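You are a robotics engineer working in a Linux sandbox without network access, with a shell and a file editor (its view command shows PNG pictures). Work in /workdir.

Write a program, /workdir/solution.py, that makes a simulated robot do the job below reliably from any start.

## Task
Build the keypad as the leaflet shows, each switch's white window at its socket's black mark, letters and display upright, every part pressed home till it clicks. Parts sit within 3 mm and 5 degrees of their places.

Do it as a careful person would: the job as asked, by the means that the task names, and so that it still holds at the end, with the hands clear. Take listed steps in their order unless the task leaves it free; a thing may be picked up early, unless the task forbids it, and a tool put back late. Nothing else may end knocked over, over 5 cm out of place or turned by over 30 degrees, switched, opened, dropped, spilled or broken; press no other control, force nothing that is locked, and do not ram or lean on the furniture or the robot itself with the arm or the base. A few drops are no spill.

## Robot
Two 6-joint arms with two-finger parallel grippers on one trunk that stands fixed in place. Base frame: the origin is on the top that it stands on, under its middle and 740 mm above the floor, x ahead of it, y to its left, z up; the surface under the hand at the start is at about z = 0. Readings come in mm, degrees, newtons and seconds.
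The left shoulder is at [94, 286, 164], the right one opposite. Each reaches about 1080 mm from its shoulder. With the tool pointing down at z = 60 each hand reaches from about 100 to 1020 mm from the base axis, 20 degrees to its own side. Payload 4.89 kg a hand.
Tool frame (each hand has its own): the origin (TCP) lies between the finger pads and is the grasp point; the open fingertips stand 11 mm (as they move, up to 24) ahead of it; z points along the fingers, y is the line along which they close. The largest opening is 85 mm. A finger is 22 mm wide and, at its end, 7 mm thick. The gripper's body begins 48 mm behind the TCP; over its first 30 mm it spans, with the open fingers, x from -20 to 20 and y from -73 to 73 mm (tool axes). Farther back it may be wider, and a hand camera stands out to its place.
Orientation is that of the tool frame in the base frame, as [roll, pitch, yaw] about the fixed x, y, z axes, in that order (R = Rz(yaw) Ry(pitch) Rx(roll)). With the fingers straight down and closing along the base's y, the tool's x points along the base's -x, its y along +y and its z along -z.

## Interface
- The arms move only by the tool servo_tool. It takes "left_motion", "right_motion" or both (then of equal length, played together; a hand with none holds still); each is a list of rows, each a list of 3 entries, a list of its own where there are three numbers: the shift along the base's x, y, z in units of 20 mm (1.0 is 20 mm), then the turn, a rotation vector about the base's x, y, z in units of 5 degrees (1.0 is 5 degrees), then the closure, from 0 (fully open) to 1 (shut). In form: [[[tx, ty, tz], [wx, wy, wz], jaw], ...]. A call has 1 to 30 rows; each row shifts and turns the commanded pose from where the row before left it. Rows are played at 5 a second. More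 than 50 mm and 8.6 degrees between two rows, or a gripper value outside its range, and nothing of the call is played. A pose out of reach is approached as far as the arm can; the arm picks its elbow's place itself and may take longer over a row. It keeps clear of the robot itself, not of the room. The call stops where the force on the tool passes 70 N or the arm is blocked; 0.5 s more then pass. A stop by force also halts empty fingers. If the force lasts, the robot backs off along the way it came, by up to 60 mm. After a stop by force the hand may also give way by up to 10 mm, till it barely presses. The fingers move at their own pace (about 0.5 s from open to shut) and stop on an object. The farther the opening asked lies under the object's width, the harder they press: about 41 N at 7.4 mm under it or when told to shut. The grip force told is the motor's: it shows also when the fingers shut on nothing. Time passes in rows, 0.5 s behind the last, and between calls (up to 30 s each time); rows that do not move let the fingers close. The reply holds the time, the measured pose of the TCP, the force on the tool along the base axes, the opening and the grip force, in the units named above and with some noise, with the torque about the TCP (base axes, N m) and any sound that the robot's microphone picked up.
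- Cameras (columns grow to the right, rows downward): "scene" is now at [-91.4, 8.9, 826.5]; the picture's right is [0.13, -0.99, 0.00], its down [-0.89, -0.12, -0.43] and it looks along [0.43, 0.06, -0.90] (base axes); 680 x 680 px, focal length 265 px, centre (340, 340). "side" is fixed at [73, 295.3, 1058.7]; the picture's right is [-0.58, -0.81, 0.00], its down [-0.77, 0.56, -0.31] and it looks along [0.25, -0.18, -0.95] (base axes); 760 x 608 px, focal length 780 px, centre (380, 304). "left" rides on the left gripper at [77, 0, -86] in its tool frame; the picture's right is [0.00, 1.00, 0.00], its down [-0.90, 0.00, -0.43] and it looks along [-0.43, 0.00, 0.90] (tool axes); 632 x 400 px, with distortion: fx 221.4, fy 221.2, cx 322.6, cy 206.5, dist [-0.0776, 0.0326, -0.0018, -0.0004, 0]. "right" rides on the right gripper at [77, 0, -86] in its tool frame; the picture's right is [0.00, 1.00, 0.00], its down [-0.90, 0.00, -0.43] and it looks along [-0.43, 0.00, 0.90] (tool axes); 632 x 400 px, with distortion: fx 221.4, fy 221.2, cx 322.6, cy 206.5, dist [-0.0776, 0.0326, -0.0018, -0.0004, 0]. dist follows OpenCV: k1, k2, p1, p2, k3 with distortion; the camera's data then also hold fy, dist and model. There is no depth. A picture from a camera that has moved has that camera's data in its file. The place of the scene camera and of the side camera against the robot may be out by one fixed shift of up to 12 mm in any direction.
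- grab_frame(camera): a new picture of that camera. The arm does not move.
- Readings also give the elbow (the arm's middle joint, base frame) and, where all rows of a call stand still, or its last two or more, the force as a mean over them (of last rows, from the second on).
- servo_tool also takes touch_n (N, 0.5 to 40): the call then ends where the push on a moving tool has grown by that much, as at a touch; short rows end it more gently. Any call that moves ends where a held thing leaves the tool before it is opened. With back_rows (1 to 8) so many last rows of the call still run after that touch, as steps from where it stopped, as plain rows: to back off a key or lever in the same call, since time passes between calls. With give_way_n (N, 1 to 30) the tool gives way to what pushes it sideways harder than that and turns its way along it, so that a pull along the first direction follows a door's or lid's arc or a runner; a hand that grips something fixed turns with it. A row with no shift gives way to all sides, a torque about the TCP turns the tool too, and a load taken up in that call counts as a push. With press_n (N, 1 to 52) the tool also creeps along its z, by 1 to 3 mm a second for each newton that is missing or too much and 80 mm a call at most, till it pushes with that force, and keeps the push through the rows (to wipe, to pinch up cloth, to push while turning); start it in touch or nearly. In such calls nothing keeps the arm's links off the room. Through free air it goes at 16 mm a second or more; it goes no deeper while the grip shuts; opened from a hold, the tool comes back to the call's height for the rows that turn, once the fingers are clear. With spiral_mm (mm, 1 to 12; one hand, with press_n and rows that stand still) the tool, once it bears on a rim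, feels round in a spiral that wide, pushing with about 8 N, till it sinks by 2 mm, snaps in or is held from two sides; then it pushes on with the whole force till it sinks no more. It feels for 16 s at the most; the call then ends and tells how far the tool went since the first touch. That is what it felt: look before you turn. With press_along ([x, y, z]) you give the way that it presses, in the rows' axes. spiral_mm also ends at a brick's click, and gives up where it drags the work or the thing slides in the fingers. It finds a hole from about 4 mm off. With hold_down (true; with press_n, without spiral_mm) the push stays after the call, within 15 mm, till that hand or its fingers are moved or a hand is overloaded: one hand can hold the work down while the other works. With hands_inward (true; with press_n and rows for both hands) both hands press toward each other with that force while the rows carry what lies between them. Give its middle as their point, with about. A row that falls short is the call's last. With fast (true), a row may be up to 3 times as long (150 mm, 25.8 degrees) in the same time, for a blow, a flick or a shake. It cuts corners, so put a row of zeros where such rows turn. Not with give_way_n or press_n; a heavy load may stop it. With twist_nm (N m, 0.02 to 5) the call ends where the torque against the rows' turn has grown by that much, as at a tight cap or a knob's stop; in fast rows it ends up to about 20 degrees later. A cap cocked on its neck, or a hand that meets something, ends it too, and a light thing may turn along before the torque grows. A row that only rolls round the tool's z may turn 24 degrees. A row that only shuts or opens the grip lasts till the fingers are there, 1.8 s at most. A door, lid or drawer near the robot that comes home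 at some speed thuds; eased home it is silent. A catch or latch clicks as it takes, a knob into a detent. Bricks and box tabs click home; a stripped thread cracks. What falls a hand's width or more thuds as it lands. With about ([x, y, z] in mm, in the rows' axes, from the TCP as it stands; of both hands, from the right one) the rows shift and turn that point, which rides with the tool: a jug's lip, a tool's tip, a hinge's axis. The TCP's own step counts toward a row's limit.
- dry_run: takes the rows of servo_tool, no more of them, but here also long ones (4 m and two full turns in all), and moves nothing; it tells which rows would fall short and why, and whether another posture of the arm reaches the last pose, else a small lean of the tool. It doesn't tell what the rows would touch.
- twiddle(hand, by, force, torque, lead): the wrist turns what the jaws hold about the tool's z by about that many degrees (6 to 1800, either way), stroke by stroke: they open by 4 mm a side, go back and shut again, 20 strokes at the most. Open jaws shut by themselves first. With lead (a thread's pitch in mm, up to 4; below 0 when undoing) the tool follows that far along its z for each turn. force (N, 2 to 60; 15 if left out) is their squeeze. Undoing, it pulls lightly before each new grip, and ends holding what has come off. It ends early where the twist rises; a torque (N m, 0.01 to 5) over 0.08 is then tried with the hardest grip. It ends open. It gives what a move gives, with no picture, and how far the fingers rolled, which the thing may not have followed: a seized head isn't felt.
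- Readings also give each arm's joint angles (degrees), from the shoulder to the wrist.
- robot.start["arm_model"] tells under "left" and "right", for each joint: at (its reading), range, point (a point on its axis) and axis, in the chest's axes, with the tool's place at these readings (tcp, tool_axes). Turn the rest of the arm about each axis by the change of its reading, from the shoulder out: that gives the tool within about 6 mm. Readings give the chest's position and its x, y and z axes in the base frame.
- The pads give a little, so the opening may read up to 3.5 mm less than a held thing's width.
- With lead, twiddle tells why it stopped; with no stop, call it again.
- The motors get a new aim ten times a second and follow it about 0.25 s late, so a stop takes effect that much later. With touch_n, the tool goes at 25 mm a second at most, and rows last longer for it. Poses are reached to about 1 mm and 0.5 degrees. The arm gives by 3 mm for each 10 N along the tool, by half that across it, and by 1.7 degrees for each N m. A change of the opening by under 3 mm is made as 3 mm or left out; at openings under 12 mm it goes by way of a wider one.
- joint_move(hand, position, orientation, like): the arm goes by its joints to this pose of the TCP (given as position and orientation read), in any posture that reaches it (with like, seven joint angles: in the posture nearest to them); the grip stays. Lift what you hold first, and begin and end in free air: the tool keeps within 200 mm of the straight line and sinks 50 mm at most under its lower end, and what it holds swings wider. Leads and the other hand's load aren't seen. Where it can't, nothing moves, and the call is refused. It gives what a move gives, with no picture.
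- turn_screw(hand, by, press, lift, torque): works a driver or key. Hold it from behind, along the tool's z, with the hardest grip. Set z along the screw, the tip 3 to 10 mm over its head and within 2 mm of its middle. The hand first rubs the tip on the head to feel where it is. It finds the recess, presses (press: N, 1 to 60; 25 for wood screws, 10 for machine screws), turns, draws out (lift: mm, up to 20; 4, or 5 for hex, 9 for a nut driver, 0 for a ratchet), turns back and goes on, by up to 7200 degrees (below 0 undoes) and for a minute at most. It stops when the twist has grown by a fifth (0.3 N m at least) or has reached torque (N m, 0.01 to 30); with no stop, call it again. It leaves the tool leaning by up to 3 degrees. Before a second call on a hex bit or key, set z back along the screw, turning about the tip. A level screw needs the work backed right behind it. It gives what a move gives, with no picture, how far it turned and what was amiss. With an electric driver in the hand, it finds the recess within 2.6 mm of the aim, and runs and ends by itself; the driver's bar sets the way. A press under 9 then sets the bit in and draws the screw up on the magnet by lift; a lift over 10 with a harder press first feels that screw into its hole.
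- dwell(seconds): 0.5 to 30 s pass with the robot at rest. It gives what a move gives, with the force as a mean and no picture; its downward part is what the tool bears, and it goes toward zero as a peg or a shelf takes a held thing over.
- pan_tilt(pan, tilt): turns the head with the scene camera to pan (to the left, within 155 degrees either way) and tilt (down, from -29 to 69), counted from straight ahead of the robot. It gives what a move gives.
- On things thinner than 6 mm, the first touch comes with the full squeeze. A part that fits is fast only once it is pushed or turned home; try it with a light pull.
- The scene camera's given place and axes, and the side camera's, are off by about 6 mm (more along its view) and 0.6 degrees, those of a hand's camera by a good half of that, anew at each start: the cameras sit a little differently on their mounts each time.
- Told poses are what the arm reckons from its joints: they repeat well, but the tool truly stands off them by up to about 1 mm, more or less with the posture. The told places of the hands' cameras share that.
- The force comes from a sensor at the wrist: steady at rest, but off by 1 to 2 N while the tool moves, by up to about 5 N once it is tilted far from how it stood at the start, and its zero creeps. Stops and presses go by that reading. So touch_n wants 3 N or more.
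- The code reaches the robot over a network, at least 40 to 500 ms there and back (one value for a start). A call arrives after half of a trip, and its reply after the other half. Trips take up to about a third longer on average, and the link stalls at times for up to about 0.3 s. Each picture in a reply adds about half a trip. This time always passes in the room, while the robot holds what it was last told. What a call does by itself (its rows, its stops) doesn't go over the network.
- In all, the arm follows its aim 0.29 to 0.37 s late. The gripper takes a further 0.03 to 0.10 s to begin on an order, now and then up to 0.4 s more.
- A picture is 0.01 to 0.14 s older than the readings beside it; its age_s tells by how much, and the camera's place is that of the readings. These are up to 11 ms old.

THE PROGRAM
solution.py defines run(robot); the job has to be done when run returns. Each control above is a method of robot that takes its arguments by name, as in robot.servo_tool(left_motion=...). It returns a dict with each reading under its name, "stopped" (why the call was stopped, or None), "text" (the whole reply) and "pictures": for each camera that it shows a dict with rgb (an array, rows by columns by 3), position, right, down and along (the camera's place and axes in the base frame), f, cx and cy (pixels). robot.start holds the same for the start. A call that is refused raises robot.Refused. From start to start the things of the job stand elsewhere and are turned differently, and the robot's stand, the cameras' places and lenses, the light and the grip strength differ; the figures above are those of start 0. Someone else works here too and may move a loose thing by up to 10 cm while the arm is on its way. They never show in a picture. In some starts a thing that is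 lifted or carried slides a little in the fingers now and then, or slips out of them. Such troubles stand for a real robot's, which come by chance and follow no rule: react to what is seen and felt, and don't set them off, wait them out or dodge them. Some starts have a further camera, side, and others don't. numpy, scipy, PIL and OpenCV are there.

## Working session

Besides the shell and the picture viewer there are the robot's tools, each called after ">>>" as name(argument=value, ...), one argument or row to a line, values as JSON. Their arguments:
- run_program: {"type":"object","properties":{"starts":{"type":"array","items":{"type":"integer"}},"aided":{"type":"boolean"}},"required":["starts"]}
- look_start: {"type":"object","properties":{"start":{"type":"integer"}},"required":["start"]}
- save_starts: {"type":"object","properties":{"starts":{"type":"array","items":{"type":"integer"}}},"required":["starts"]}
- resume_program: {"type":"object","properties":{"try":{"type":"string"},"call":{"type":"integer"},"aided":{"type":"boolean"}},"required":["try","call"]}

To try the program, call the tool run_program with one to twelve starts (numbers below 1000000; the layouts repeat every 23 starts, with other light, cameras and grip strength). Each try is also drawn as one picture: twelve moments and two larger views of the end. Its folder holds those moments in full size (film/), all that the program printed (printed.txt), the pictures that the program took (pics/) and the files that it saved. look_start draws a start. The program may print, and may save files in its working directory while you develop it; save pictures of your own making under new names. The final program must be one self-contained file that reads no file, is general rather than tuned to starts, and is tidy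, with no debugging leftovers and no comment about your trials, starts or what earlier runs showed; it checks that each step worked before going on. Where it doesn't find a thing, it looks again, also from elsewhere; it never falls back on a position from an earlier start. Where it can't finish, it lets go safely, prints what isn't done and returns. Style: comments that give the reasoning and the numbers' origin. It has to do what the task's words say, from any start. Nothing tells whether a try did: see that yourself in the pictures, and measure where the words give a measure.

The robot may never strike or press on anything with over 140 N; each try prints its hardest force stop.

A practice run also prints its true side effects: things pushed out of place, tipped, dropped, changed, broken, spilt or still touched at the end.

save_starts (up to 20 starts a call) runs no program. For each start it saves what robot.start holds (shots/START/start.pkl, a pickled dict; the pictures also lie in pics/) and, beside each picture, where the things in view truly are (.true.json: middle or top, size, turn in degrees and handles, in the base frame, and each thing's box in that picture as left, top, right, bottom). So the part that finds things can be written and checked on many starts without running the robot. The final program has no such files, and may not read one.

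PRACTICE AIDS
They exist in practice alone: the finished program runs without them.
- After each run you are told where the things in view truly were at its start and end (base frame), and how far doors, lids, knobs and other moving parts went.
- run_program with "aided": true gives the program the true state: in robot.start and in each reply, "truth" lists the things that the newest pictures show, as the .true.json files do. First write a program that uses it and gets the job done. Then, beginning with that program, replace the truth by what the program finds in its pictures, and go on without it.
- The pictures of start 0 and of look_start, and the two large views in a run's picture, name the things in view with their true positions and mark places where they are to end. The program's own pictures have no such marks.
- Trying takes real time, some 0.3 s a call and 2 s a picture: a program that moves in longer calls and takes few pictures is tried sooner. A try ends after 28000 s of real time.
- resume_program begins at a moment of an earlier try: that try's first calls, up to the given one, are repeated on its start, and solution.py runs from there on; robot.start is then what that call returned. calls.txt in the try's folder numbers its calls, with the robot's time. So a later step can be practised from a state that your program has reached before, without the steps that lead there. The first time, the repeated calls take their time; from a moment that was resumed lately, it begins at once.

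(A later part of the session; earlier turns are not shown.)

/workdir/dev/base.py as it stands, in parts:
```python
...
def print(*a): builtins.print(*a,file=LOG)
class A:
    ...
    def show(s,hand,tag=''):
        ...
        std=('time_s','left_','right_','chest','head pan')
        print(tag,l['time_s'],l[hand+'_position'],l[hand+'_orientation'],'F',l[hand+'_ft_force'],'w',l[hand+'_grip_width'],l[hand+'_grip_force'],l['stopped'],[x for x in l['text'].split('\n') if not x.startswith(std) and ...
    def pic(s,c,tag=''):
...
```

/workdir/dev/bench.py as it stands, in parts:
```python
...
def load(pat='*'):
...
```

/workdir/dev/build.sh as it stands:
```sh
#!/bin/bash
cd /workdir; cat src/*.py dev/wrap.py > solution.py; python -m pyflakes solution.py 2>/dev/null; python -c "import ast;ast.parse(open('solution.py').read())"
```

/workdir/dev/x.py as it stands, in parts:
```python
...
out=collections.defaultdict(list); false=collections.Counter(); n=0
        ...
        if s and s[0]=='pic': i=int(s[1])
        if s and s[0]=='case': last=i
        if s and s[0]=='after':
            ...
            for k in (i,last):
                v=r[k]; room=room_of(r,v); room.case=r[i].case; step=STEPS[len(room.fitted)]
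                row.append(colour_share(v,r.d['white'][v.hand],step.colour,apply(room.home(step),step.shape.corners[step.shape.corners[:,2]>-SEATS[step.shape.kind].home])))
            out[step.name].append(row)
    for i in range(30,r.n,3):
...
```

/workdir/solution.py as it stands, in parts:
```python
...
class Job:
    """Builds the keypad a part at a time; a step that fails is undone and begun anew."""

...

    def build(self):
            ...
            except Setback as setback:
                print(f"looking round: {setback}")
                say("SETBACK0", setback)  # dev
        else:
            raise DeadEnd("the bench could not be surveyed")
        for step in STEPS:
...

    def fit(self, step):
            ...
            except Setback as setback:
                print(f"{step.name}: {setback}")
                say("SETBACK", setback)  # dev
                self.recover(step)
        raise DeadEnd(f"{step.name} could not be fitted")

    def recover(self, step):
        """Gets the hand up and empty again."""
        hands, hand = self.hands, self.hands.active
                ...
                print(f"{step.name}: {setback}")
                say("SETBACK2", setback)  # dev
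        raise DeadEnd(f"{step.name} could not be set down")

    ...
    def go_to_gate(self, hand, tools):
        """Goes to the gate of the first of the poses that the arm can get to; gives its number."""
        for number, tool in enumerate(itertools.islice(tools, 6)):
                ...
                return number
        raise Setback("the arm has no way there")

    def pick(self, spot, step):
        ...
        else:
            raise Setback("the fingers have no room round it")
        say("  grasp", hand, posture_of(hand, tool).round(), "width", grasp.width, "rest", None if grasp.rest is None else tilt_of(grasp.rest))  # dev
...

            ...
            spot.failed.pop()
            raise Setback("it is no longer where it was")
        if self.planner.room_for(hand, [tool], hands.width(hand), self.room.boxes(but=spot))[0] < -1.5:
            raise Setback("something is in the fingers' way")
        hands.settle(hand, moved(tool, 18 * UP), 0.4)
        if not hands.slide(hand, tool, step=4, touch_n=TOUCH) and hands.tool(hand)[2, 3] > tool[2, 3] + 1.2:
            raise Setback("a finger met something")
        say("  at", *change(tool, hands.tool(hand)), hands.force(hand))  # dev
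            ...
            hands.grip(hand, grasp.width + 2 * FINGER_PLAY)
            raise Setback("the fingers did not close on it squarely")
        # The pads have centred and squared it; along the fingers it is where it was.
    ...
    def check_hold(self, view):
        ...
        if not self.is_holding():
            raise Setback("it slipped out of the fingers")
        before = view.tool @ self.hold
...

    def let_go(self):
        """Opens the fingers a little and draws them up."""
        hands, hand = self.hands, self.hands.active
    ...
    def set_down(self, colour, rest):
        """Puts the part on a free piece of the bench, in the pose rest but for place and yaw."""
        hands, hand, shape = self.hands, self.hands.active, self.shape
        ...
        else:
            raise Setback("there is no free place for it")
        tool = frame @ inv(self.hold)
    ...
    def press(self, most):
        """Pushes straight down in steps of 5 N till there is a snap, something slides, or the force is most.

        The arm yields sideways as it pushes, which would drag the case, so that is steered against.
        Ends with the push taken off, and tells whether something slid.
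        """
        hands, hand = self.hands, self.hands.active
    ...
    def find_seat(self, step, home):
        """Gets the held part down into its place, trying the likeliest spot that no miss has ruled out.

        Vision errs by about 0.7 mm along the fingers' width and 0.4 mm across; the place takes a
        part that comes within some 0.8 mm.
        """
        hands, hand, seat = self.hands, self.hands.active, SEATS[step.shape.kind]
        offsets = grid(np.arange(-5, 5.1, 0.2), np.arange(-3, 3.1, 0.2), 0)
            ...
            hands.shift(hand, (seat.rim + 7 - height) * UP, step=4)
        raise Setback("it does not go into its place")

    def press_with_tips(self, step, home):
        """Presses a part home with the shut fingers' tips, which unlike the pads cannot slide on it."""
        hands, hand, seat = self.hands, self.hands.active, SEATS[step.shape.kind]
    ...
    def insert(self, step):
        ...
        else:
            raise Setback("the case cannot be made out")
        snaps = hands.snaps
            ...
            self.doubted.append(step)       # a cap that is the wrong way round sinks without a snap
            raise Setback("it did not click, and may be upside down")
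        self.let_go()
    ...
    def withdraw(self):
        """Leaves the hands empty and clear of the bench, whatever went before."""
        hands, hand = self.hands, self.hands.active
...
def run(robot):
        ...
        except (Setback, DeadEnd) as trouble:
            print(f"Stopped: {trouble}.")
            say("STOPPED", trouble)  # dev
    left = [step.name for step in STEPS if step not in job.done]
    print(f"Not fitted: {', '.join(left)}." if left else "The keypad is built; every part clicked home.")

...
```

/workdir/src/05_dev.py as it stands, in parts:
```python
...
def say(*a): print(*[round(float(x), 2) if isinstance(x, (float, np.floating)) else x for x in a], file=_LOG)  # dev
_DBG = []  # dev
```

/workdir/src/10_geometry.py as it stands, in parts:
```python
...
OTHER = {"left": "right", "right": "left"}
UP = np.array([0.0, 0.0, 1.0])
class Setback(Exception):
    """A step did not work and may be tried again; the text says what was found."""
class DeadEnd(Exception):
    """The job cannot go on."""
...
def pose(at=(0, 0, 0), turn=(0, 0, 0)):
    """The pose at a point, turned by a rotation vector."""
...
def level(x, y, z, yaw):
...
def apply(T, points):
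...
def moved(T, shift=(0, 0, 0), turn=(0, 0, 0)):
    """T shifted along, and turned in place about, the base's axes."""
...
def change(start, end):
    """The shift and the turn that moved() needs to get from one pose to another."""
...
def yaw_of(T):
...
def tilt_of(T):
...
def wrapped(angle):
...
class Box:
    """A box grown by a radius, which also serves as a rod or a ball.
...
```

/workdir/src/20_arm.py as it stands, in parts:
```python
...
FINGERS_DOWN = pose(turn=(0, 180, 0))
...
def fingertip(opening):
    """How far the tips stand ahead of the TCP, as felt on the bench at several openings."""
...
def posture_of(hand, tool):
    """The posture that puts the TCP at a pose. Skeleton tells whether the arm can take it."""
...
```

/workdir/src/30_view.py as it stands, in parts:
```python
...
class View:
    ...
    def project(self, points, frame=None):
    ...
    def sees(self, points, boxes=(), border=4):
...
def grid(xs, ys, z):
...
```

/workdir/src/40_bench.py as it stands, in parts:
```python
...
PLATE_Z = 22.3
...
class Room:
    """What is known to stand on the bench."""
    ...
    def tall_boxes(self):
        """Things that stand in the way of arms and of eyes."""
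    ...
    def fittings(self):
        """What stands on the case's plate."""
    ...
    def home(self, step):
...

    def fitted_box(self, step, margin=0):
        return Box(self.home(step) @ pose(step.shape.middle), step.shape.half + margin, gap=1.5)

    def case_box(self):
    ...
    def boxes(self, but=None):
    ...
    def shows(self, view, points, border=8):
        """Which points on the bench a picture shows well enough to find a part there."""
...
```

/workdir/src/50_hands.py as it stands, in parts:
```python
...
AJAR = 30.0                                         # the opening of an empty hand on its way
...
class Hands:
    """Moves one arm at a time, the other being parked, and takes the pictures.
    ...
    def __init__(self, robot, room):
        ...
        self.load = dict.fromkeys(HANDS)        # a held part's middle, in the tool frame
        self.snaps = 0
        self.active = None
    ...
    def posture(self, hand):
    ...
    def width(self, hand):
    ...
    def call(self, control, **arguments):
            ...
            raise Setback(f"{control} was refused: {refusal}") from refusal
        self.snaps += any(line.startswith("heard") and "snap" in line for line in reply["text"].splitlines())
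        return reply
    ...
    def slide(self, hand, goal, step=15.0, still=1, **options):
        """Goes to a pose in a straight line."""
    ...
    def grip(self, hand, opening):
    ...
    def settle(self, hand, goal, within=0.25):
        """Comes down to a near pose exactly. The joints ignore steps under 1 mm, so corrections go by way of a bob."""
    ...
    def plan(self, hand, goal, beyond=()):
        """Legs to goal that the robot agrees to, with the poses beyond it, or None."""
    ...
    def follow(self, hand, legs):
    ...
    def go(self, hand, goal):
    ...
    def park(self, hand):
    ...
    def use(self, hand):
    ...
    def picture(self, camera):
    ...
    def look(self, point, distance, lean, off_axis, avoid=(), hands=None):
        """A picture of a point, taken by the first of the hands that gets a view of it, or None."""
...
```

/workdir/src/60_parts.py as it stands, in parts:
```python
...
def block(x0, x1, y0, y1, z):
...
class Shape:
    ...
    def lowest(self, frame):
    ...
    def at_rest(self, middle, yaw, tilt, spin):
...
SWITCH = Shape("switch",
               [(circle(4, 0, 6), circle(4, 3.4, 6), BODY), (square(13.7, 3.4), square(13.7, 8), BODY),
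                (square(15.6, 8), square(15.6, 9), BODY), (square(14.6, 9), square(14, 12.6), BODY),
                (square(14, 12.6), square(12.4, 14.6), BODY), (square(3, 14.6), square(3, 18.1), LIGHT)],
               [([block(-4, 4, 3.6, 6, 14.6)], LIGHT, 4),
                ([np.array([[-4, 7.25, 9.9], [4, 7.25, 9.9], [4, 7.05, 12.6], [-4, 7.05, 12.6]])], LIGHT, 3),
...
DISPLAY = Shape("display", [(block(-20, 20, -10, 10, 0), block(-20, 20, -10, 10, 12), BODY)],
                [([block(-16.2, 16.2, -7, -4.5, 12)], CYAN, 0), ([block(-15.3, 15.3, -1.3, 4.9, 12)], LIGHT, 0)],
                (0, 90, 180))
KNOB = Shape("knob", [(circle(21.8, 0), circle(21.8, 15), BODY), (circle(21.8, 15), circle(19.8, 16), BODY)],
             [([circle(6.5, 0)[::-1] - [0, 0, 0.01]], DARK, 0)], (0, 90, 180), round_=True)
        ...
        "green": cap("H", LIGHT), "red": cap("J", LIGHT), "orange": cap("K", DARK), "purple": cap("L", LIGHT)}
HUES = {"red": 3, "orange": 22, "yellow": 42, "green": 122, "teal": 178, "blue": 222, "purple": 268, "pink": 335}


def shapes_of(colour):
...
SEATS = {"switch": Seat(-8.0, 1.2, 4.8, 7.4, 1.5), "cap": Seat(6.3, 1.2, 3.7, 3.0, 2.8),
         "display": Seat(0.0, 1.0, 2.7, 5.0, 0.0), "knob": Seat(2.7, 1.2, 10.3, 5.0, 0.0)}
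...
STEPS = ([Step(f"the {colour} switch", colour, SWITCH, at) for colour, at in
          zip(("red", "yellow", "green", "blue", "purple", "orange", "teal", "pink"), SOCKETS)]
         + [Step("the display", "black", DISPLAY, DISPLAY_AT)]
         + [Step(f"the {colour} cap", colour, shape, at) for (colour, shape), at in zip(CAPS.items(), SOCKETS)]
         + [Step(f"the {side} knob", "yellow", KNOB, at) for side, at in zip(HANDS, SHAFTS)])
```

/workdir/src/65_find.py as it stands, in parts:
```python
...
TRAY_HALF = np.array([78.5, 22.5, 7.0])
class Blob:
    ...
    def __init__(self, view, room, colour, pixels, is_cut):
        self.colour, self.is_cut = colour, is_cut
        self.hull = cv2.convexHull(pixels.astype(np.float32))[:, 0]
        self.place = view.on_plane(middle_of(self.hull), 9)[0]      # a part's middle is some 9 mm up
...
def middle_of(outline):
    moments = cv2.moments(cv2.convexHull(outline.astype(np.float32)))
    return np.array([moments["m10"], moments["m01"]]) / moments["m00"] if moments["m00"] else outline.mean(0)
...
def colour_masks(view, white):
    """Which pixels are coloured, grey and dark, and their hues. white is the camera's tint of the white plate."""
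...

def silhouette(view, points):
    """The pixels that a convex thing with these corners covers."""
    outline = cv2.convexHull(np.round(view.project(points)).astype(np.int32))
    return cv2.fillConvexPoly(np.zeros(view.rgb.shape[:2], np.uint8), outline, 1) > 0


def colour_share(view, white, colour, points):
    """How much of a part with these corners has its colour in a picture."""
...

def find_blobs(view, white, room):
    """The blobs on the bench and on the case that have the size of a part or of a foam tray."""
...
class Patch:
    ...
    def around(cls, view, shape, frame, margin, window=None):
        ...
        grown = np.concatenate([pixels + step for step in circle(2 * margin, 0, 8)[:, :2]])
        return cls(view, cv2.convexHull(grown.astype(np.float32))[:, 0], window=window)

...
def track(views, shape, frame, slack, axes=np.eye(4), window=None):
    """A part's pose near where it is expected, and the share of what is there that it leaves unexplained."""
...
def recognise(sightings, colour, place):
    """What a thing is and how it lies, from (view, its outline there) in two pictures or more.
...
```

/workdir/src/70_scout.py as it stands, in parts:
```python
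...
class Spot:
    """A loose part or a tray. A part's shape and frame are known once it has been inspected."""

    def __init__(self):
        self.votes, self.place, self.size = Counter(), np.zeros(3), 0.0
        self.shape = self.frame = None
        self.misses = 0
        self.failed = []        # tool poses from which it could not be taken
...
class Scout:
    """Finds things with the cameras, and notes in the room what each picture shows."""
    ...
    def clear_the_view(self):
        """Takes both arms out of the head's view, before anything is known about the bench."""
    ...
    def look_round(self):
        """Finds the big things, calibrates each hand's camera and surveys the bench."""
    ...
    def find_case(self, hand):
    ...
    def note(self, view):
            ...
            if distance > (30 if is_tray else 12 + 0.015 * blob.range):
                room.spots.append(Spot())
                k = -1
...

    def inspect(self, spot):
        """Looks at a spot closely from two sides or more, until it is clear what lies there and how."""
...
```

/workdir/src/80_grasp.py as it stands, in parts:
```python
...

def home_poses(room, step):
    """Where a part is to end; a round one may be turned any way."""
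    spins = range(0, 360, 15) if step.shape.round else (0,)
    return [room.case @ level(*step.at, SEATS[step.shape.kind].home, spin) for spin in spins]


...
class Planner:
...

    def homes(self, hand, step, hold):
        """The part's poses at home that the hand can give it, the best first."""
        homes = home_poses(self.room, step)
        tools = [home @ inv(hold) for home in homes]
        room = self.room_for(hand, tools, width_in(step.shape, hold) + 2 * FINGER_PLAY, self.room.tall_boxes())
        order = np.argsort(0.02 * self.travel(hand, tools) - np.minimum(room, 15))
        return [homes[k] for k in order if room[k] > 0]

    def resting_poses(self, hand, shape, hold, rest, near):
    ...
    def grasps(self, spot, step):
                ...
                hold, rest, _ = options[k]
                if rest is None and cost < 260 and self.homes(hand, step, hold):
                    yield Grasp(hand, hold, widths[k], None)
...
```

```bash
cd /workdir/dev; python - <<'E'
s=open('x.py').read()
s=s.replace("        if s and s[0]=='case'","        if s and s[0]=='==': step=[t for t in STEPS if t.name in l][0]\n        if s and s[0]=='case'").replace("; step=STEPS[len(room.fitted)]","")
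open('x.py','w').write(s)
E
python x.py 2>&1 | tail -70
```

```text
46 54 2 green [-5. 18.  9.] 9 18 152
46 102 7 green [-9. 20.  9.] 11 13 146
49 84 6 green [-5. 19.  9.] 16 18 161
49 168 16 pink [-16.  24.  10.] 11 20 100
51 54 3 green [-8. 32.  9.] 12 34 135
70 57 1 green [-2. 32. 10.] 11 38 206
70 222 7 green [ 9. 30.  9.] 16 29 113
71 75 4 green [-3. 20. 10.] 16 33 158
73 114 4 green [-8. 19.  9.] 17 31 144
73 237 18 yellow [99. 20.  9.] 22 24 172
78 57 3 green [-0. 19. 10.] 16 28 153
78 69 4 green [-5. 21. 10.] 16 36 156
78 87 6 green [-7. 29.  9.] 9 30 169
78 93 6 green [-4. 24.  9.] 16 26 112
78 96 6 green [-2. 21.  9.] 17 37 149
78 180 17 yellow [-100.   20.    9.] 21 23 163
79 57 2 green [-76.  18.  10.] 17 18 358
79 60 2 green [-77.  21.  10.] 17 20 112
79 60 2 green [-12.  33.  10.] 10 30 130
79 66 2 green [-77.  21.  10.] 17 20 112
79 66 2 green [-12.  33.  10.] 11 28 129
79 72 2 green [-77.  18.  10.] 14 19 308
79 75 2 green [-74.  18.  10.] 16 19 109
79 78 2 green [-75.  18.  10.] 18 19 102
79 81 2 green [-78.  19.  10.] 15 20 128
79 93 2 green [-77.  18.  10.] 14 17 262
79 96 2 green [-77.  18.  10.] 14 17 266
79 117 2 green [-78.  20.  10.] 14 20 101
79 120 2 green [-77.  16.  10.] 17 20 110
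79 168 2 green [-78.  17.  10.] 17 18 110
79 174 2 green [-75.  19.  10.] 17 19 134
80 126 1 green [ 8. 25. 10.] 17 26 349
80 150 1 green [-6. 13. 10.] 9 25 116
80 162 1 green [ 9. 32. 10.] 14 31 453
82 60 1 yellow [-52. -25.   9.] 10 18 492
the red switch present [0.67 0.7  0.7  0.71] absent [0.   0.72 0.74]
the yellow switch present [0.48 0.52 0.57 0.58] absent [0. 0. 0.]
the green switch present [0.62 0.7  0.72 0.73] absent [0.01 0.01 0.76]
the blue switch present [0.67 0.71 0.72 0.73] absent [0. 0. 0.]
the purple switch present [0.7  0.7  0.7  0.72] absent [0.   0.   0.66]
the orange switch present [0.4  0.44 0.44 0.44] absent [0.   0.   0.45]
the teal switch present [0.65 0.66 0.66 0.69] absent [0.  0.  0.7]
the pink switch present [0.81 0.81 0.81 0.83] absent [0.   0.   0.81]
the display present [0.26 0.27 0.36 0.45] absent [0.56 0.64 0.69]
the blue cap present [0.73 0.73 0.75 0.77] absent [0. 0. 0.]
the white cap present [0.79 0.84 1.   1.  ] absent [0.43 0.46 0.52]
the pink cap present [0.7  0.91 0.92 0.93] absent [0. 0. 0.]
the yellow cap present [0.65 0.76 0.82 0.85] absent [0.   0.   0.03]
the green cap present [0.76 0.77 0.78 0.78] absent [0.  0.  0.6]
the red cap present [0.64 0.88 0.89 0.89] absent [0.03 0.04 0.12]
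the orange cap present [0.69 0.7  0.79 0.79] absent [0.12 0.16 0.74]
the purple cap present [0.65 0.67 0.81 0.82] absent [0.   0.06 0.06]
the left knob present [0.79 0.79 0.8  0.82] absent [0.1  0.11 0.75]
the right knob present [0.77 0.8  0.81 0.82] absent [0.15 0.73 0.75]
621 Counter({'green': 31, 'yellow': 3, 'pink': 1})
```

```bash
cd /workdir; python - <<'E'
def sub(f,a,b):
    f='src/'+f; s=open(f).read(); assert s.count(a)==1,(f,a,s.count(a)); open(f,'w').write(s.replace(a,b))
s=open('src/65_find.py').read()
a=s.index('def colour_share'); b=s.index('def find_blobs')
s=s[:a]+'''def shows_colour(view, white, step, frame):
    """Whether a picture has the colour of a step's part where that part would be.

    A coloured part fills 0.4 of its outline or more, what would show in its stead under 0.2. The
    white cap has to outdo the plate (0.5), and the display is known by its thin cyan bar.
    """
    is_coloured, _, is_dark, hues = colour_masks(view, white)
    corners = apply(frame, block(-17, 17, -9, -2.5, 12) if step.shape is DISPLAY else step.shape.corners)
    inside = silhouette(view, corners[corners[:, 2] > PLATE_Z - 1])
    if step.colour == "white":
        fits, least = ~is_coloured & ~is_dark, 0.67
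    else:
        fits = is_coloured & (np.abs(wrapped(hues - HUES.get(step.colour, CYAN_HUE))) < 18)
        least = 0.1 if step.shape is DISPLAY else 0.28
    shows_colour.share = fits[inside].mean() if inside.any() else 0  # dev
    return fits[inside].sum() > least * inside.sum()


def without_fitted(view, room, is_coloured, hues):
    """The coloured pixels less those of the keypad itself, so that a part dropped on it still shows."""
    own_hues = {**HUES, "black": CYAN_HUE, "white": HUES["yellow"]}     # the yellow switch shows under the white cap
    covers = [(room.fitted_box(step), own_hues[step.colour]) for step in room.fitted]
    covers.append((room.fittings()[0], HUES["green"]))                  # the board in the display's frame
    loose, covered = is_coloured.copy(), np.zeros_like(is_coloured)
    for box, hue in covers:
        corners = apply(box.frame, (box.half + 2.5) * list(itertools.product((-1, 1), repeat=3)))
        if view.sees(corners, border=-20).any():
            cover = silhouette(view, corners)
            loose &= ~cover | (np.abs(wrapped(hues - hue)) > 32)
            covered |= cover
    # Where two colours meet, a fringe of a third is left.
    return loose & (~covered | (cv2.morphologyEx(loose.astype(np.uint8), cv2.MORPH_OPEN, np.ones((5, 5))) > 0))


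'''+s[b:]
open('src/65_find.py','w').write(s)
sub('40_bench.py','''    def fitted_box(self, step, margin=0):
        return Box(self.home(step) @ pose(step.shape.middle), step.shape.half + margin, gap=1.5)''','''    def fitted_box(self, step):
        return Box(self.home(step) @ pose(step.shape.middle), step.shape.half, gap=1.5)''')
sub('60_parts.py','''"purple": 268, "pink": 335}
''','''"purple": 268, "pink": 335}
CYAN_HUE = 195
''')
E
cd dev; python - <<'E'
s=open('x.py').read()
s=s.replace("row.append(colour_share(v,r.d['white'][v.hand],step.colour,apply(room.home(step),step.shape.corners[step.shape.corners[:,2]>-SEATS[step.shape.kind].home])))","shows_colour(v,r.d['white'][v.hand],step,room.home(step)); row.append(shows_colour.share if k==i and not row or k!=i else 0)")
s=s.replace("            out[step.name]","""            if step.shape is DISPLAY:
                v=r[i]; m=silhouette(v,apply(room.home(step),block(-14,14,-6.3,-5.2,12))); c,_,_,h=colour_masks(v,r.d['white'][v.hand]); print('bar',c[m].mean().round(2),np.percentile(h[m],[10,50,90]),row)
            out[step.name]""")
open('x.py','w').write(s)
E
python x.py 2>&1 | grep -v "^79.*-7" | tail -50
```

```text
bar 1.0 [201.09 202.49 203.36] [np.float64(0.7951807228915663), np.float64(0.23129251700680273)]
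46 129 11 pink [ 9. 23.  9.] 13 24 147
bar 1.0 [197.6  202.12 213.  ] [np.float64(0.48905109489051096), np.float64(0.12165450121654502)]
49 168 16 pink [-16.  24.  10.] 11 20 100
bar 1.0 [197.87 198.43 201.54] [np.float64(0.7), np.float64(0.18160919540229886)]
bar 1.0 [197.32 198.29 199.14] [np.float64(0.8153846153846154), np.float64(0.26666666666666666)]
73 237 18 yellow [99. 20.  9.] 22 24 172
bar 1.0 [197.33 197.98 199.67] [np.float64(0.8533333333333334), np.float64(0.4799154334038055)]
78 180 17 yellow [-100.   20.    9.] 21 23 163
82 60 1 yellow [-52. -25.   9.] 10 18 492
bar 1.0 [198.09 204.09 210.22] [np.float64(0.5116822429906542), np.float64(0.28159645232815966)]
the red switch present [0.67 0.67 0.69 0.7 ] absent [0.   0.69 0.71]
the yellow switch present [0.47 0.52 0.55 0.57] absent [0. 0. 0.]
the green switch present [0.61 0.69 0.7  0.71] absent [0.01 0.01 0.72]
the blue switch present [0.64 0.69 0.7  0.71] absent [0. 0. 0.]
the purple switch present [0.66 0.7  0.7  0.7 ] absent [0.   0.   0.64]
the orange switch present [0.38 0.44 0.44 0.44] absent [0.   0.   0.43]
the teal switch present [0.63 0.65 0.65 0.65] absent [0.   0.   0.68]
the pink switch present [0.79 0.79 0.8  0.81] absent [0.  0.  0.8]
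the display present [0.49 0.51 0.7  0.8 ] absent [0.27 0.28 0.48]
the blue cap present [0.73 0.73 0.75 0.77] absent [0. 0. 0.]
the white cap present [0.79 0.84 1.   1.  ] absent [0.43 0.46 0.52]
the pink cap present [0.7  0.91 0.92 0.93] absent [0. 0. 0.]
the yellow cap present [0.65 0.76 0.82 0.85] absent [0.   0.   0.03]
the green cap present [0.76 0.77 0.78 0.78] absent [0.  0.  0.6]
the red cap present [0.64 0.88 0.89 0.89] absent [0.03 0.04 0.12]
the orange cap present [0.69 0.7  0.79 0.79] absent [0.12 0.16 0.74]
the purple cap present [0.65 0.67 0.81 0.82] absent [0.   0.06 0.06]
the left knob present [0.79 0.79 0.8  0.82] absent [0.1  0.11 0.75]
the right knob present [0.77 0.8  0.81 0.82] absent [0.15 0.73 0.75]
621 Counter({'green': 13, 'yellow': 3, 'pink': 2})
```

```bash
cd /workdir; python - <<'E'
def sub(f,a,b):
    f='src/'+f; s=open(f).read(); assert s.count(a)==1,(f,a,s.count(a)); open(f,'w').write(s.replace(a,b))
sub('60_parts.py','CYAN_HUE = 195','CYAN_HUE = 200')
sub('65_find.py','''        fits = is_coloured & (np.abs(wrapped(hues - HUES.get(step.colour, CYAN_HUE))) < 18)
        least = 0.1 if step.shape is DISPLAY else 0.28
''','''        fits, least = is_coloured & (np.abs(wrapped(hues - HUES.get(step.colour, CYAN_HUE))) < 18), 0.28
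''')
sub('65_find.py','''    A coloured part fills 0.4 of its outline or more, what would show in its stead under 0.2. The
    white cap has to outdo the plate (0.5), and the display is known by its thin cyan bar.''','''    A coloured part fills 0.4 of its outline or more, what would show in its stead under 0.2. The
    white cap has to outdo the plate round the yellow switch (0.5). The display is known by its cyan bar.''')
sub('65_find.py','''def silhouette(view, points):
    """The pixels that a convex thing with these corners covers."""
    outline = cv2.convexHull(np.round(view.project(points)).astype(np.int32))
    return cv2.fillConvexPoly(np.zeros(view.rgb.shape[:2], np.uint8), outline, 1) > 0
''','''def hull_of(pixels):
    return cv2.convexHull(np.float32(pixels))[:, 0]


def silhouette(view, points):
    """The pixels that a convex thing with these corners covers."""
    outline = np.round(hull_of(view.project(points))).astype(np.int32)
    return cv2.fillConvexPoly(np.zeros(view.rgb.shape[:2], np.uint8), outline, 1) > 0
''')
sub('65_find.py','self.hull = cv2.convexHull(pixels.astype(np.float32))[:, 0]','self.hull = hull_of(pixels)')
sub('65_find.py','cv2.moments(cv2.convexHull(outline.astype(np.float32)))','cv2.moments(hull_of(outline))')
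sub('65_find.py','cls(view, cv2.convexHull(grown.astype(np.float32))[:, 0], window=window)','cls(view, hull_of(grown), window=window)')

s=open('src/70_scout.py').read()
a=s.index('    def inspect(self, spot):')
s=s[:a]+'''    def inspect(self, spot, limit, expected=None):
        """Looks at a spot closely from two sides or more, until it is clear what lies there and how.

        limit is the share of the pictures that may stay unexplained. expected is a step whose part may
        be in its place, where its outline has to be drawn rather than found.
        """
        room, sightings, eyes = self.room, [], []
        spot.shape = spot.frame = None
        # Seen from the side, a tipped switch may hide all its white marks; hence the view from above.
        for distance, lean in ((115, -30), (115, -30), (150, 0), (115, -30), (115, -30), (115, -30)):
            view = self.hands.look(spot.place, distance, lean, 8, eyes)
            if view is None:
                continue
            eyes.append(view.eye)
            if expected:
                frame = moved(room.home(expected), SEATS[expected.shape.kind].rest * UP)
                if not shows_colour(view, self.white[view.hand], expected, frame):
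                    say("  not at home", shows_colour.share)  # dev
                    return False
                sightings.append((view, hull_of(view.project(apply(frame, expected.shape.corners)))))
            elif blob := self.note(view).get(spot):
                sightings.append((view, blob.hull))
            elif spot not in room.spots:
                return False
            if len(sightings) < 2 or sightings[-1][0] is not view:
                continue
            shape, frame, unexplained, lead = recognise(sightings, spot.colour, spot.place)
            say("  seen", spot.colour, shape.kind, frame[:3, 3], "yaw", yaw_of(frame), "tilt", tilt_of(frame), "un", unexplained, "lead", lead, "size", spot.size)  # dev
            if unexplained > limit:     # it may have been moved between the pictures
                del sightings[0]
                continue
            spot.shape, spot.frame = shape, self.grounded(shape, frame)
            spot.place = apply(spot.frame, shape.middle)
            if lead > 0.25 or len(sightings) > 3:
                break
        return spot.shape is not None

    def grounded(self, shape, frame):
        """The frame put level and down on the bench, a tray or the plate, if it is nearly so."""
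        middle = apply(frame, shape.middle)
        if tilt_of(frame) < 8:
            frame = shape.at_rest(middle, yaw_of(frame), 0, 0)
        heights = [0.0]
        if any(spot.colour == "tray" and spot.box().distance(middle) < 14 for spot in self.room.spots):
            heights += [2 * TRAY_HALF[2]] + [2 * TRAY_HALF[2] + SEATS["switch"].home] * (shape is SWITCH)
        if self.room.case_box().distance(middle) < 15:
            heights.append(PLATE_Z)
        over = min((shape.lowest(frame) - height for height in heights), key=abs)
        return moved(frame, -over * UP) if abs(over) < 2 else frame

    def find(self, step):
        """The spot of the part for a step, freshly inspected."""
        room = self.room
        usual_size = {"switch": 15.5, "cap": 18.0, "knob": 23.0, "display": 32.0}[step.shape.kind]

        def is_it(spot):
            return spot.shape is step.shape and (step.shape is KNOB or spot.colour == step.colour)

        def sweeps():
            """Each number is how often a spot may have been looked at in vain, and still be worth a look."""
            yield 0
            for middle, radius, patience in ((self.last_seen, 100, 0), (None, 450, 0), (None, 700, 1)):
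                middle = room.case[:3, 3] if middle is None else middle
                yield from (patience for _ in self.sweep(middle, radius))
                yield patience + 1

        own_place = Spot(step.colour, apply(room.home(step), step.shape.middle))
        if self.last_seen is not None and norm((self.last_seen - own_place.place)[:2]) < 40:
            if self.inspect(own_place, 0.4, step) and is_it(own_place):
                room.spots = [spot for spot in room.spots if norm(spot.place - own_place.place) > 14] + [own_place]
                return own_place
        looks = Counter()
        for patience in sweeps():
            while likely := [spot for spot in room.spots if looks[spot] <= patience and (
                    is_it(spot) or (patience or not spot.shape) and spot.votes[step.colour] > 0.15 * spot.votes.total())]:
                spot = min(likely, key=lambda s: (not is_it(s), abs(s.size - usual_size)))
                self.last_seen = spot.place.copy()
                # A part by itself leaves under 0.14 unexplained; among others it leaves more.
                if self.inspect(spot, 0.22 + 0.1 * patience) and is_it(spot):
                    return spot
                looks[spot] += 1
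        raise DeadEnd(f"{step.name} was not found")
'''
open('src/70_scout.py','w').write(s)
sub('70_scout.py','''    def __init__(self):
        self.votes, self.place, self.size = Counter(), np.zeros(3), 0.0
        self.shape = self.frame = None
''','''    def __init__(self, colour, place, shape=None):
        self.votes, self.place, self.size = Counter({colour: 1e-9}), np.array(place), 0.0
        self.shape, self.frame = shape, None
''')
sub('70_scout.py','room.spots.append(Spot())','room.spots.append(Spot(blob.colour, blob.place))')

# ---- planner
sub('80_grasp.py','''def home_poses(room, step):
    """Where a part is to end; a round one may be turned any way."""
    spins = range(0, 360, 15) if step.shape.round else (0,)
    return [room.case @ level(*step.at, SEATS[step.shape.kind].home, spin) for spin in spins]
''','''def fitting_tools(step, hold):
    """Tool poses in the case's frame that put a held part home; a round one may be turned any way."""
    spins = range(0, 360, 15) if step.shape.round else (0,)
    return [level(*step.at, SEATS[step.shape.kind].home, spin) @ inv(hold) for spin in spins]


def pressing_tools(step, lean):
    """Tool poses in the case's frame that put the shut fingers' tips on top of a part at home."""
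    top = SEATS[step.shape.kind].home + 2 * step.shape.middle[2]
    return [level(*step.at, top, yaw) @ pose(turn=(0, lean, 0)) @ FINGERS_DOWN @ pose((0, 0, -fingertip(0)))
            for yaw in range(0, 360, 30)]
''')
sub('80_grasp.py','''    def homes(self, hand, step, hold):
        """The part's poses at home that the hand can give it, the best first."""
        homes = home_poses(self.room, step)
        tools = [home @ inv(hold) for home in homes]
        room = self.room_for(hand, tools, width_in(step.shape, hold) + 2 * FINGER_PLAY, self.room.tall_boxes())
        order = np.argsort(0.02 * self.travel(hand, tools) - np.minimum(room, 15))
        return [homes[k] for k in order if room[k] > 0]
''','''    def on_case(self, hand, tools, width):
        """Those of some tool poses in the case's frame that the hand can take, the best first."""
        placed = [self.room.case @ tool for tool in tools]
        room = self.room_for(hand, placed, width + 2 * FINGER_PLAY, self.room.tall_boxes())
        order = np.argsort(0.02 * self.travel(hand, placed) - np.minimum(room, 15))
        return [tools[k] for k in order if room[k] > 0]
''')
sub('80_grasp.py','self.homes(hand, step, hold):','self.on_case(hand, fitting_tools(step, hold), widths[k]):')
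E
cat > src/90_job.py <<'E'


# ------------------------------------------------------------------------- the job

TOUCH = 5.0             # N; the wrist's reading is off by up to 2 N while it moves
HELD_PUSH = 30.0        # N; from about there on a part slides up between the pads
HARDEST_PUSH = 56.0     # N; push fits take up to 45 N, and the robot stops itself at 70
GIVE = 0.4              # mm that the arm yields for each newton of a push


class Job:
    """Builds the keypad a part at a time; a step that fails is undone and begun anew."""

    def __init__(self, robot):
        self.room = Room()
        self.hands = Hands(robot, self.room)
        self.scout, self.planner = Scout(self.hands), Planner(self.hands)
        self.shape = self.hold = None       # of the part in the hand
        self.doubted = []                   # steps whose cap has been taken off again to be looked at

    def build(self):
        self.scout.clear_the_view()
        for _ in range(3):
            try:
                self.scout.look_round()
                break
            except Setback as setback:
                print(f"looking round: {setback}")
                say("SETBACK0", setback)  # dev
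        else:
            raise DeadEnd("the bench could not be surveyed")
        for step in STEPS:
            self.fit(step)
            self.room.fitted.append(step)

    def fit(self, step):
        """Fits a part. Only a snap that was heard, and then the part seen in its place, count."""
        hands, scout = self.hands, self.scout
        hands.snapped, scout.last_seen, presses = False, None, 0
        for _ in range(16):
            try:
                say("==", step.name, "t", hands.reply["time_s"])  # dev
                spot = scout.find(step)
                if self.is_in_place(spot, step) and (hands.snapped or presses < 2):
                    say("  AT HOME", hands.snapped)  # dev
                    self.room.spots.remove(spot)
                    if hands.snapped:
                        return
                else:
                    rest = self.pick(spot, step)
                    if rest is not None:
                        self.set_down(step.colour, rest)
                        continue
                    presses = 0
                    self.insert(step)
                if not hands.snapped:
                    presses += 1
                    self.press_with_tips(step)
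                view = hands.picture(hands.active)
                if not shows_colour(view, scout.white[view.hand], step, self.room.home(step)):
                    say("  after", shows_colour.share)  # dev
                    raise Setback("it is not to be seen in its place")
                say("  after", shows_colour.share)  # dev
                return
            except Setback as setback:
                print(f"{step.name}: {setback}")
                say("SETBACK", setback)  # dev
                self.recover(step)
        raise DeadEnd(f"{step.name} could not be fitted")

    def is_in_place(self, spot, step):
        shift, turn = change(self.room.home(step), spot.frame)
        return norm(shift) < 3.5 and tilt_of(spot.frame) < 8 and (step.shape.round or norm(turn) < 10)

    def recover(self, step):
        """Gets the hand up and empty again."""
        hands, hand = self.hands, self.hands.active
        self.scout.last_seen = apply(hands.tool(hand), (0, 0, fingertip(0))) * [1, 1, 0]
        for _ in range(3):
            try:
                if not self.is_holding():
                    self.forget_part()
                elif hands.snapped:         # it is fast, and would take the case along
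                    self.let_go()
                hands.shift(hand, UP * max(0, 85 - hands.tool(hand)[2, 3]), step=8)
                if self.is_holding():
                    frame = hands.tool(hand) @ self.hold
                    frame[:3, 3] -= apply(frame, self.shape.middle)
                    self.set_down(step.colour, moved(frame, -self.shape.lowest(frame) * UP))
                self.forget_part()
                return hands.grip(hand, AJAR)
            except Setback as setback:
                print(f"{step.name}: {setback}")
                say("SETBACK2", setback)  # dev
        raise DeadEnd(f"{step.name} could not be set down")

    # -- taking and setting down

    def is_holding(self):
        return self.hold is not None and self.hands.width(self.hands.active) > 8

    def forget_part(self):
        self.shape = self.hold = self.hands.load[self.hands.active] = None

    def check_grip(self):
        if not self.is_holding():
            raise Setback("it slipped out of the fingers")

    def go_to_gate(self, hand, tools):
        """Goes to the gate of the first of the poses that the arm can get to; gives its number."""
        for number, tool in enumerate(itertools.islice(tools, 6)):
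            if legs := self.hands.plan(hand, gate(tool), beyond=[tool]):
                self.hands.follow(hand, legs)
                return number
        raise Setback("the arm has no way there")

    def pick(self, spot, step):
        """Takes up a part in the best way that the arm agrees to.

        Gives the pose to set it down in, or None if it can be fitted as it is held.
        """
        hands, shape = self.hands, spot.shape
        for grasp in itertools.islice(self.planner.grasps(spot, step), 10):
            hand, tool = grasp.hand, spot.frame @ inv(grasp.hold)
            hands.use(hand)
            spot.failed.append(tool)
            if legs := hands.plan(hand, gate(tool), beyond=[tool]):
                break
        else:
            raise Setback("the fingers have no room round it")
        say("  grasp", hand, posture_of(hand, tool).round(), "width", grasp.width, "rest", None if grasp.rest is None else tilt_of(grasp.rest))  # dev
        hands.follow(hand, legs)
        hands.grip(hand, grasp.width + 2 * FINGER_PLAY)

        # A last look from the gate: it may have been moved, and the arm errs differently in each posture.
        view = hands.picture(hand)
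        self.scout.note(view)
        frame, unexplained = track([view], shape, spot.frame, (1.5, 1.5, 0, 0, 0, 0 if shape.round else 3))
        say("  pre", *change(spot.frame, frame), "un", unexplained)  # dev
        _DBG.append((view.index, shape, frame))  # dev
        tool = frame @ inv(grasp.hold)
        if unexplained > 0.3 or norm(change(spot.frame, frame)[0]) > 3.5:
            raise Setback("it is no longer where it was")
        if self.planner.room_for(hand, [tool], hands.width(hand), self.room.boxes(but=spot))[0] < -1.5:
            raise Setback("something is in the fingers' way")
        hands.settle(hand, moved(tool, 18 * UP), 0.4)
        # Round a switch in its tray the fingertips end on the tray's top, a millimetre or so early.
        if not hands.slide(hand, tool, step=3, touch_n=TOUCH) and hands.tool(hand)[2, 3] > tool[2, 3] + 2.2:
            raise Setback("a finger met something")
        say("  at", *change(tool, hands.tool(hand)), hands.force(hand))  # dev
        hands.grip(hand, grasp.width - 2)       # met gently first, then with the whole grip
        hands.grip(hand, 0)
        say("  width", hands.width(hand), hands.reply[hand + "_grip_force"], hands.force(hand))  # dev
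        if not -4.5 < hands.width(hand) - grasp.width < 1.5:     # the pads give by up to 3.5 mm
            hands.grip(hand, grasp.width + 2 * FINGER_PLAY)
            raise Setback("the fingers did not close on it squarely")
        # The pads have centred and squared it; along the fingers it is where it was.
        hold = grasp.hold.copy()
        hold[[0, 2], 3] = (inv(hands.tool(hand)) @ frame)[[0, 2], 3]
        self.shape, self.hold, hands.load[hand], hands.snapped = shape, hold, apply(hold, shape.middle), False
        if spot in self.room.spots:
            self.room.spots.remove(spot)
        self.log_hold(hands.picture(hand))  # dev
        hands.shift(hand, 8 * UP, step=3, still=0)
        hands.slide(hand, gate(tool), step=10)
        self.check_grip()
        self.log_hold(hands.picture(hand))  # dev
        return grasp.rest

    def log_hold(self, view):  # dev
        if not self.is_holding(): return  # dev
        before = view.tool @ self.hold  # dev
        half = self.hands.width(view.hand) / 2 - 1  # dev
        window = view.project(apply(view.tool, block(-40, 40, -half, half, fingertip(2 * half))))  # dev
        frame, unexplained = track([view], self.shape, before, (1.5, 0, 0, 0, 0, 0), view.tool, window)  # dev
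        hold = inv(view.tool) @ frame  # dev
        say("  hold", apply(hold, self.shape.middle) - apply(self.hold, self.shape.middle), self.hands.width(view.hand), "un", unexplained)  # dev
        _DBG.append((view.index, self.shape, before))  # dev

    def let_go(self):
        """Opens the fingers a little and draws them up."""
        hands, hand = self.hands, self.hands.active
        hands.grip(hand, hands.width(hand) + 2 * FINGER_PLAY)
        self.forget_part()
        hands.shift(hand, 40 * UP, step=8)
        hands.asked[hand] = AJAR

    def set_down(self, colour, rest):
        """Puts the part on a free piece of the bench, in the pose rest but for place and yaw."""
        hands, hand, shape = self.hands, self.hands.active, self.shape
        for _ in range(3):
            rests = self.planner.resting_poses(hand, shape, self.hold, rest, hands.tool(hand)[:3, 3])[::3]
            frame = rests[self.go_to_gate(hand, (r @ inv(self.hold) for r in rests))]
            self.check_grip()
            view = hands.picture(hand)
            self.log_hold(view)  # dev
            self.scout.note(view)
            if min(box.distance(frame[:3, 3]) for box in self.room.boxes()) > 25:
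                break
        else:
            raise Setback("there is no free place for it")
        tool = frame @ inv(self.hold)
        hands.settle(hand, moved(tool, 8 * UP), 1)
        hands.slide(hand, moved(tool, -5 * UP), step=1, touch_n=TOUCH - 1.5)
        say("  down", *change(tool, hands.tool(hand)), hands.force(hand), hands.reply["stopped"])  # dev
        self.room.spots.append(Spot(colour, apply(frame, shape.middle), shape))
        self.scout.last_seen = frame[:3, 3]
        self.let_go()

    # -- fitting

    def come_over(self, hand, tools, width):
        """Goes to the gate of the best of some tool poses in the case's frame, and measures the case from there.

        Gives that pose in the base frame.
        """
        for _ in range(3):
            within_reach = self.planner.on_case(hand, tools, width)
            tool = within_reach[self.go_to_gate(hand, (self.room.case @ tool for tool in within_reach))]
            view = self.hands.picture(hand)
            self.log_hold(view)  # dev
            if self.scout.measure_case(view):
                return self.room.case @ tool
            self.scout.find_case(hand)
        raise Setback("the case cannot be made out")

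    def press(self, most):
        """Pushes straight down in steps of 5 N till there is a snap, something slides, or the force is most.

        The arm yields sideways as it pushes, which would drag the case, so that is steered against.
        Ends with the push taken off, and tells whether something slid.
        """
        hands, hand = self.hands, self.hands.active
        unloaded, start = hands.force(hand), hands.tool(hand)[:3, 3]
        asked, force, slid = np.zeros(3), np.zeros(3), False
        while force[2] < most and not hands.snapped and not slid and asked[2] > -GIVE * most - 6:
            height, shift = hands.tool(hand)[2, 3], np.r_[0.15 * force[:2], -2.0]
            if not hands.shift(hand, shift):
                return True
            asked += shift
            # Under 10 N a part is only finding its way down a chamfer.
            slid = force[2] > 10 and height - hands.tool(hand)[2, 3] > 0.8
            force = hands.force(hand) - unloaded
            say("    push", hands.tool(hand)[:3, 3] - start, force, hands.width(hand), hands.snapped)  # dev
        hands.shift(hand, hands.tool(hand)[:3, 3] - start - asked)
        return slid

    def feel_down(self, goal, rim):
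        """Lowers the hand toward goal from over a rim till it touches; gives its height over goal."""
        hands, hand = self.hands, self.hands.active
        if hands.tool(hand)[2, 3] < goal[2, 3] + rim + 5:
            hands.shift(hand, (goal[2, 3] + rim + 7 - hands.tool(hand)[2, 3]) * UP, step=4)
        hands.settle(hand, moved(goal, (rim + 2.5) * UP))
        hands.slide(hand, moved(goal, -4 * UP), step=1, touch_n=TOUCH)
        say("  touch", *change(goal, hands.tool(hand)), hands.force(hand))  # dev
        return hands.tool(hand)[2, 3] - goal[2, 3]

    def find_seat(self, seat, aim):
        """Gets the held part down into its place, trying the likeliest spot that no miss has ruled out.

        Vision errs by about 0.5 mm along the fingers' width and 0.3 mm across; the place takes a
        part that comes within some 0.8 mm. Heights err by up to 1.5 mm, and by more if the part has
        slid, so where a height leaves doubt the rim itself is felt, with a miss on purpose.
        """
        hands, hand = self.hands, self.hands.active
        offsets = grid(np.arange(-5, 5.1, 0.2), np.arange(-3, 3.1, 0.2), 0)
        chances = (1 + ((offsets[..., :2] / [1.2, 0.7]) ** 2).sum(-1)) ** -2
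        axes, depth, rim = level(0, 0, 0, yaw_of(aim)), seat.rim - seat.rest, None
        for _ in range(12):
            offset = offsets.reshape(-1, 3)[cv2.blur(chances, (7, 7)).argmax()]
            height = self.feel_down(moved(aim, apply(axes, offset)), rim or seat.rim)
            reached = apply(inv(axes), change(aim, hands.tool(hand))[0])
            if rim and rim - depth / 2 < height < rim - 0.5:        # on the chamfer: a nudge may see it down
                self.press(7)
                height = hands.tool(hand)[2, 3] - aim[2, 3]
            say("  tried", offset[:2], reached[:2], "h", height)  # dev
            self.check_grip()
            if hands.snapped or height < (rim - depth / 2 if rim else seat.rim - max(depth / 2, 1.5)):
                return
            if rim is None:
                rim = self.feel_down(moved(aim, apply(axes, (0, 3.5, 0))), max(height, seat.rim))
                say("  rim", rim)  # dev
                if height < rim - 0.5:
                    continue
            chances *= 1 - 0.9 * np.exp(-(((offsets - reached)[..., :2] / 0.8) ** 4).sum(-1))
        raise Setback("it does not go into its place")

    def insert(self, step):
        """Puts the held part in its place, presses it as hard as the grip allows, and lets go."""
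        hands, hand = self.hands, self.hands.active
        aim = self.come_over(hand, fitting_tools(step, self.hold), hands.width(hand))
        self.check_grip()
        self.find_seat(SEATS[step.shape.kind], aim)
        slid = not hands.snapped and self.press(HELD_PUSH)
        say("  RESULT", hands.snapped, slid)  # dev
        if slid and not hands.snapped and step.shape.letter in ("H", "S") and step not in self.doubted:
            self.doubted.append(step)       # a cap that is the wrong way round sinks without a snap
            raise Setback("it did not click, and may be upside down")
        self.let_go()

    def press_with_tips(self, step):
        """Presses a part home with the shut fingers' tips, which unlike the pads cannot slide on it."""
        hands, seat = self.hands, SEATS[step.shape.kind]
        for lean, hand in itertools.product((0, 10, -10), (hands.active, OTHER[hands.active])):
            if self.planner.on_case(hand, tools := pressing_tools(step, lean), 0):
                break
        hands.use(hand)
        goal = self.come_over(hand, tools, 0)
        hands.grip(hand, 0)
        if -2 < self.feel_down(goal, seat.rim) < seat.rest + 2.5:
            for _ in range(2):
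                if not hands.snapped:
                    self.press(HARDEST_PUSH)
        hands.slide(hand, gate(goal), step=8)
        hands.grip(hand, AJAR)
        say("  RESULT2", hands.snapped)  # dev
        if not hands.snapped:
            raise Setback("it did not click")

    def withdraw(self):
        """Leaves the hands empty and clear of the bench, whatever went before."""
        hands, hand = self.hands, self.hands.active
        if self.is_holding():
            hands.shift(hand, -hands.tool(hand)[2, 3] * UP, step=4, touch_n=TOUCH)
            self.let_go()
        if hand:
            hands.park(hand)


def run(robot):
    job = Job(robot)
    for stage in (job.build, job.withdraw):
        try:
            stage()
        except (Setback, DeadEnd) as trouble:
            print(f"Stopped: {trouble}.")
            say("STOPPED", trouble)  # dev
    left = [step.name for step in STEPS[len(job.room.fitted):]]
    print(f"Not fitted: {', '.join(left)}." if left else "The keypad is built; every part clicked home.")
E
sed -i 's/        self.snaps = 0/        self.snapped = False                    # whether a snap has been heard/; s/        self.snaps += any(/        self.snapped |= any(/' src/50_hands.py; dev/build.sh; grep -n "snaps" src/*.py
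```

```text
src/50_hands.py:46:        """Uses one of the robot's controls, and listens for a part that snaps home."""
```

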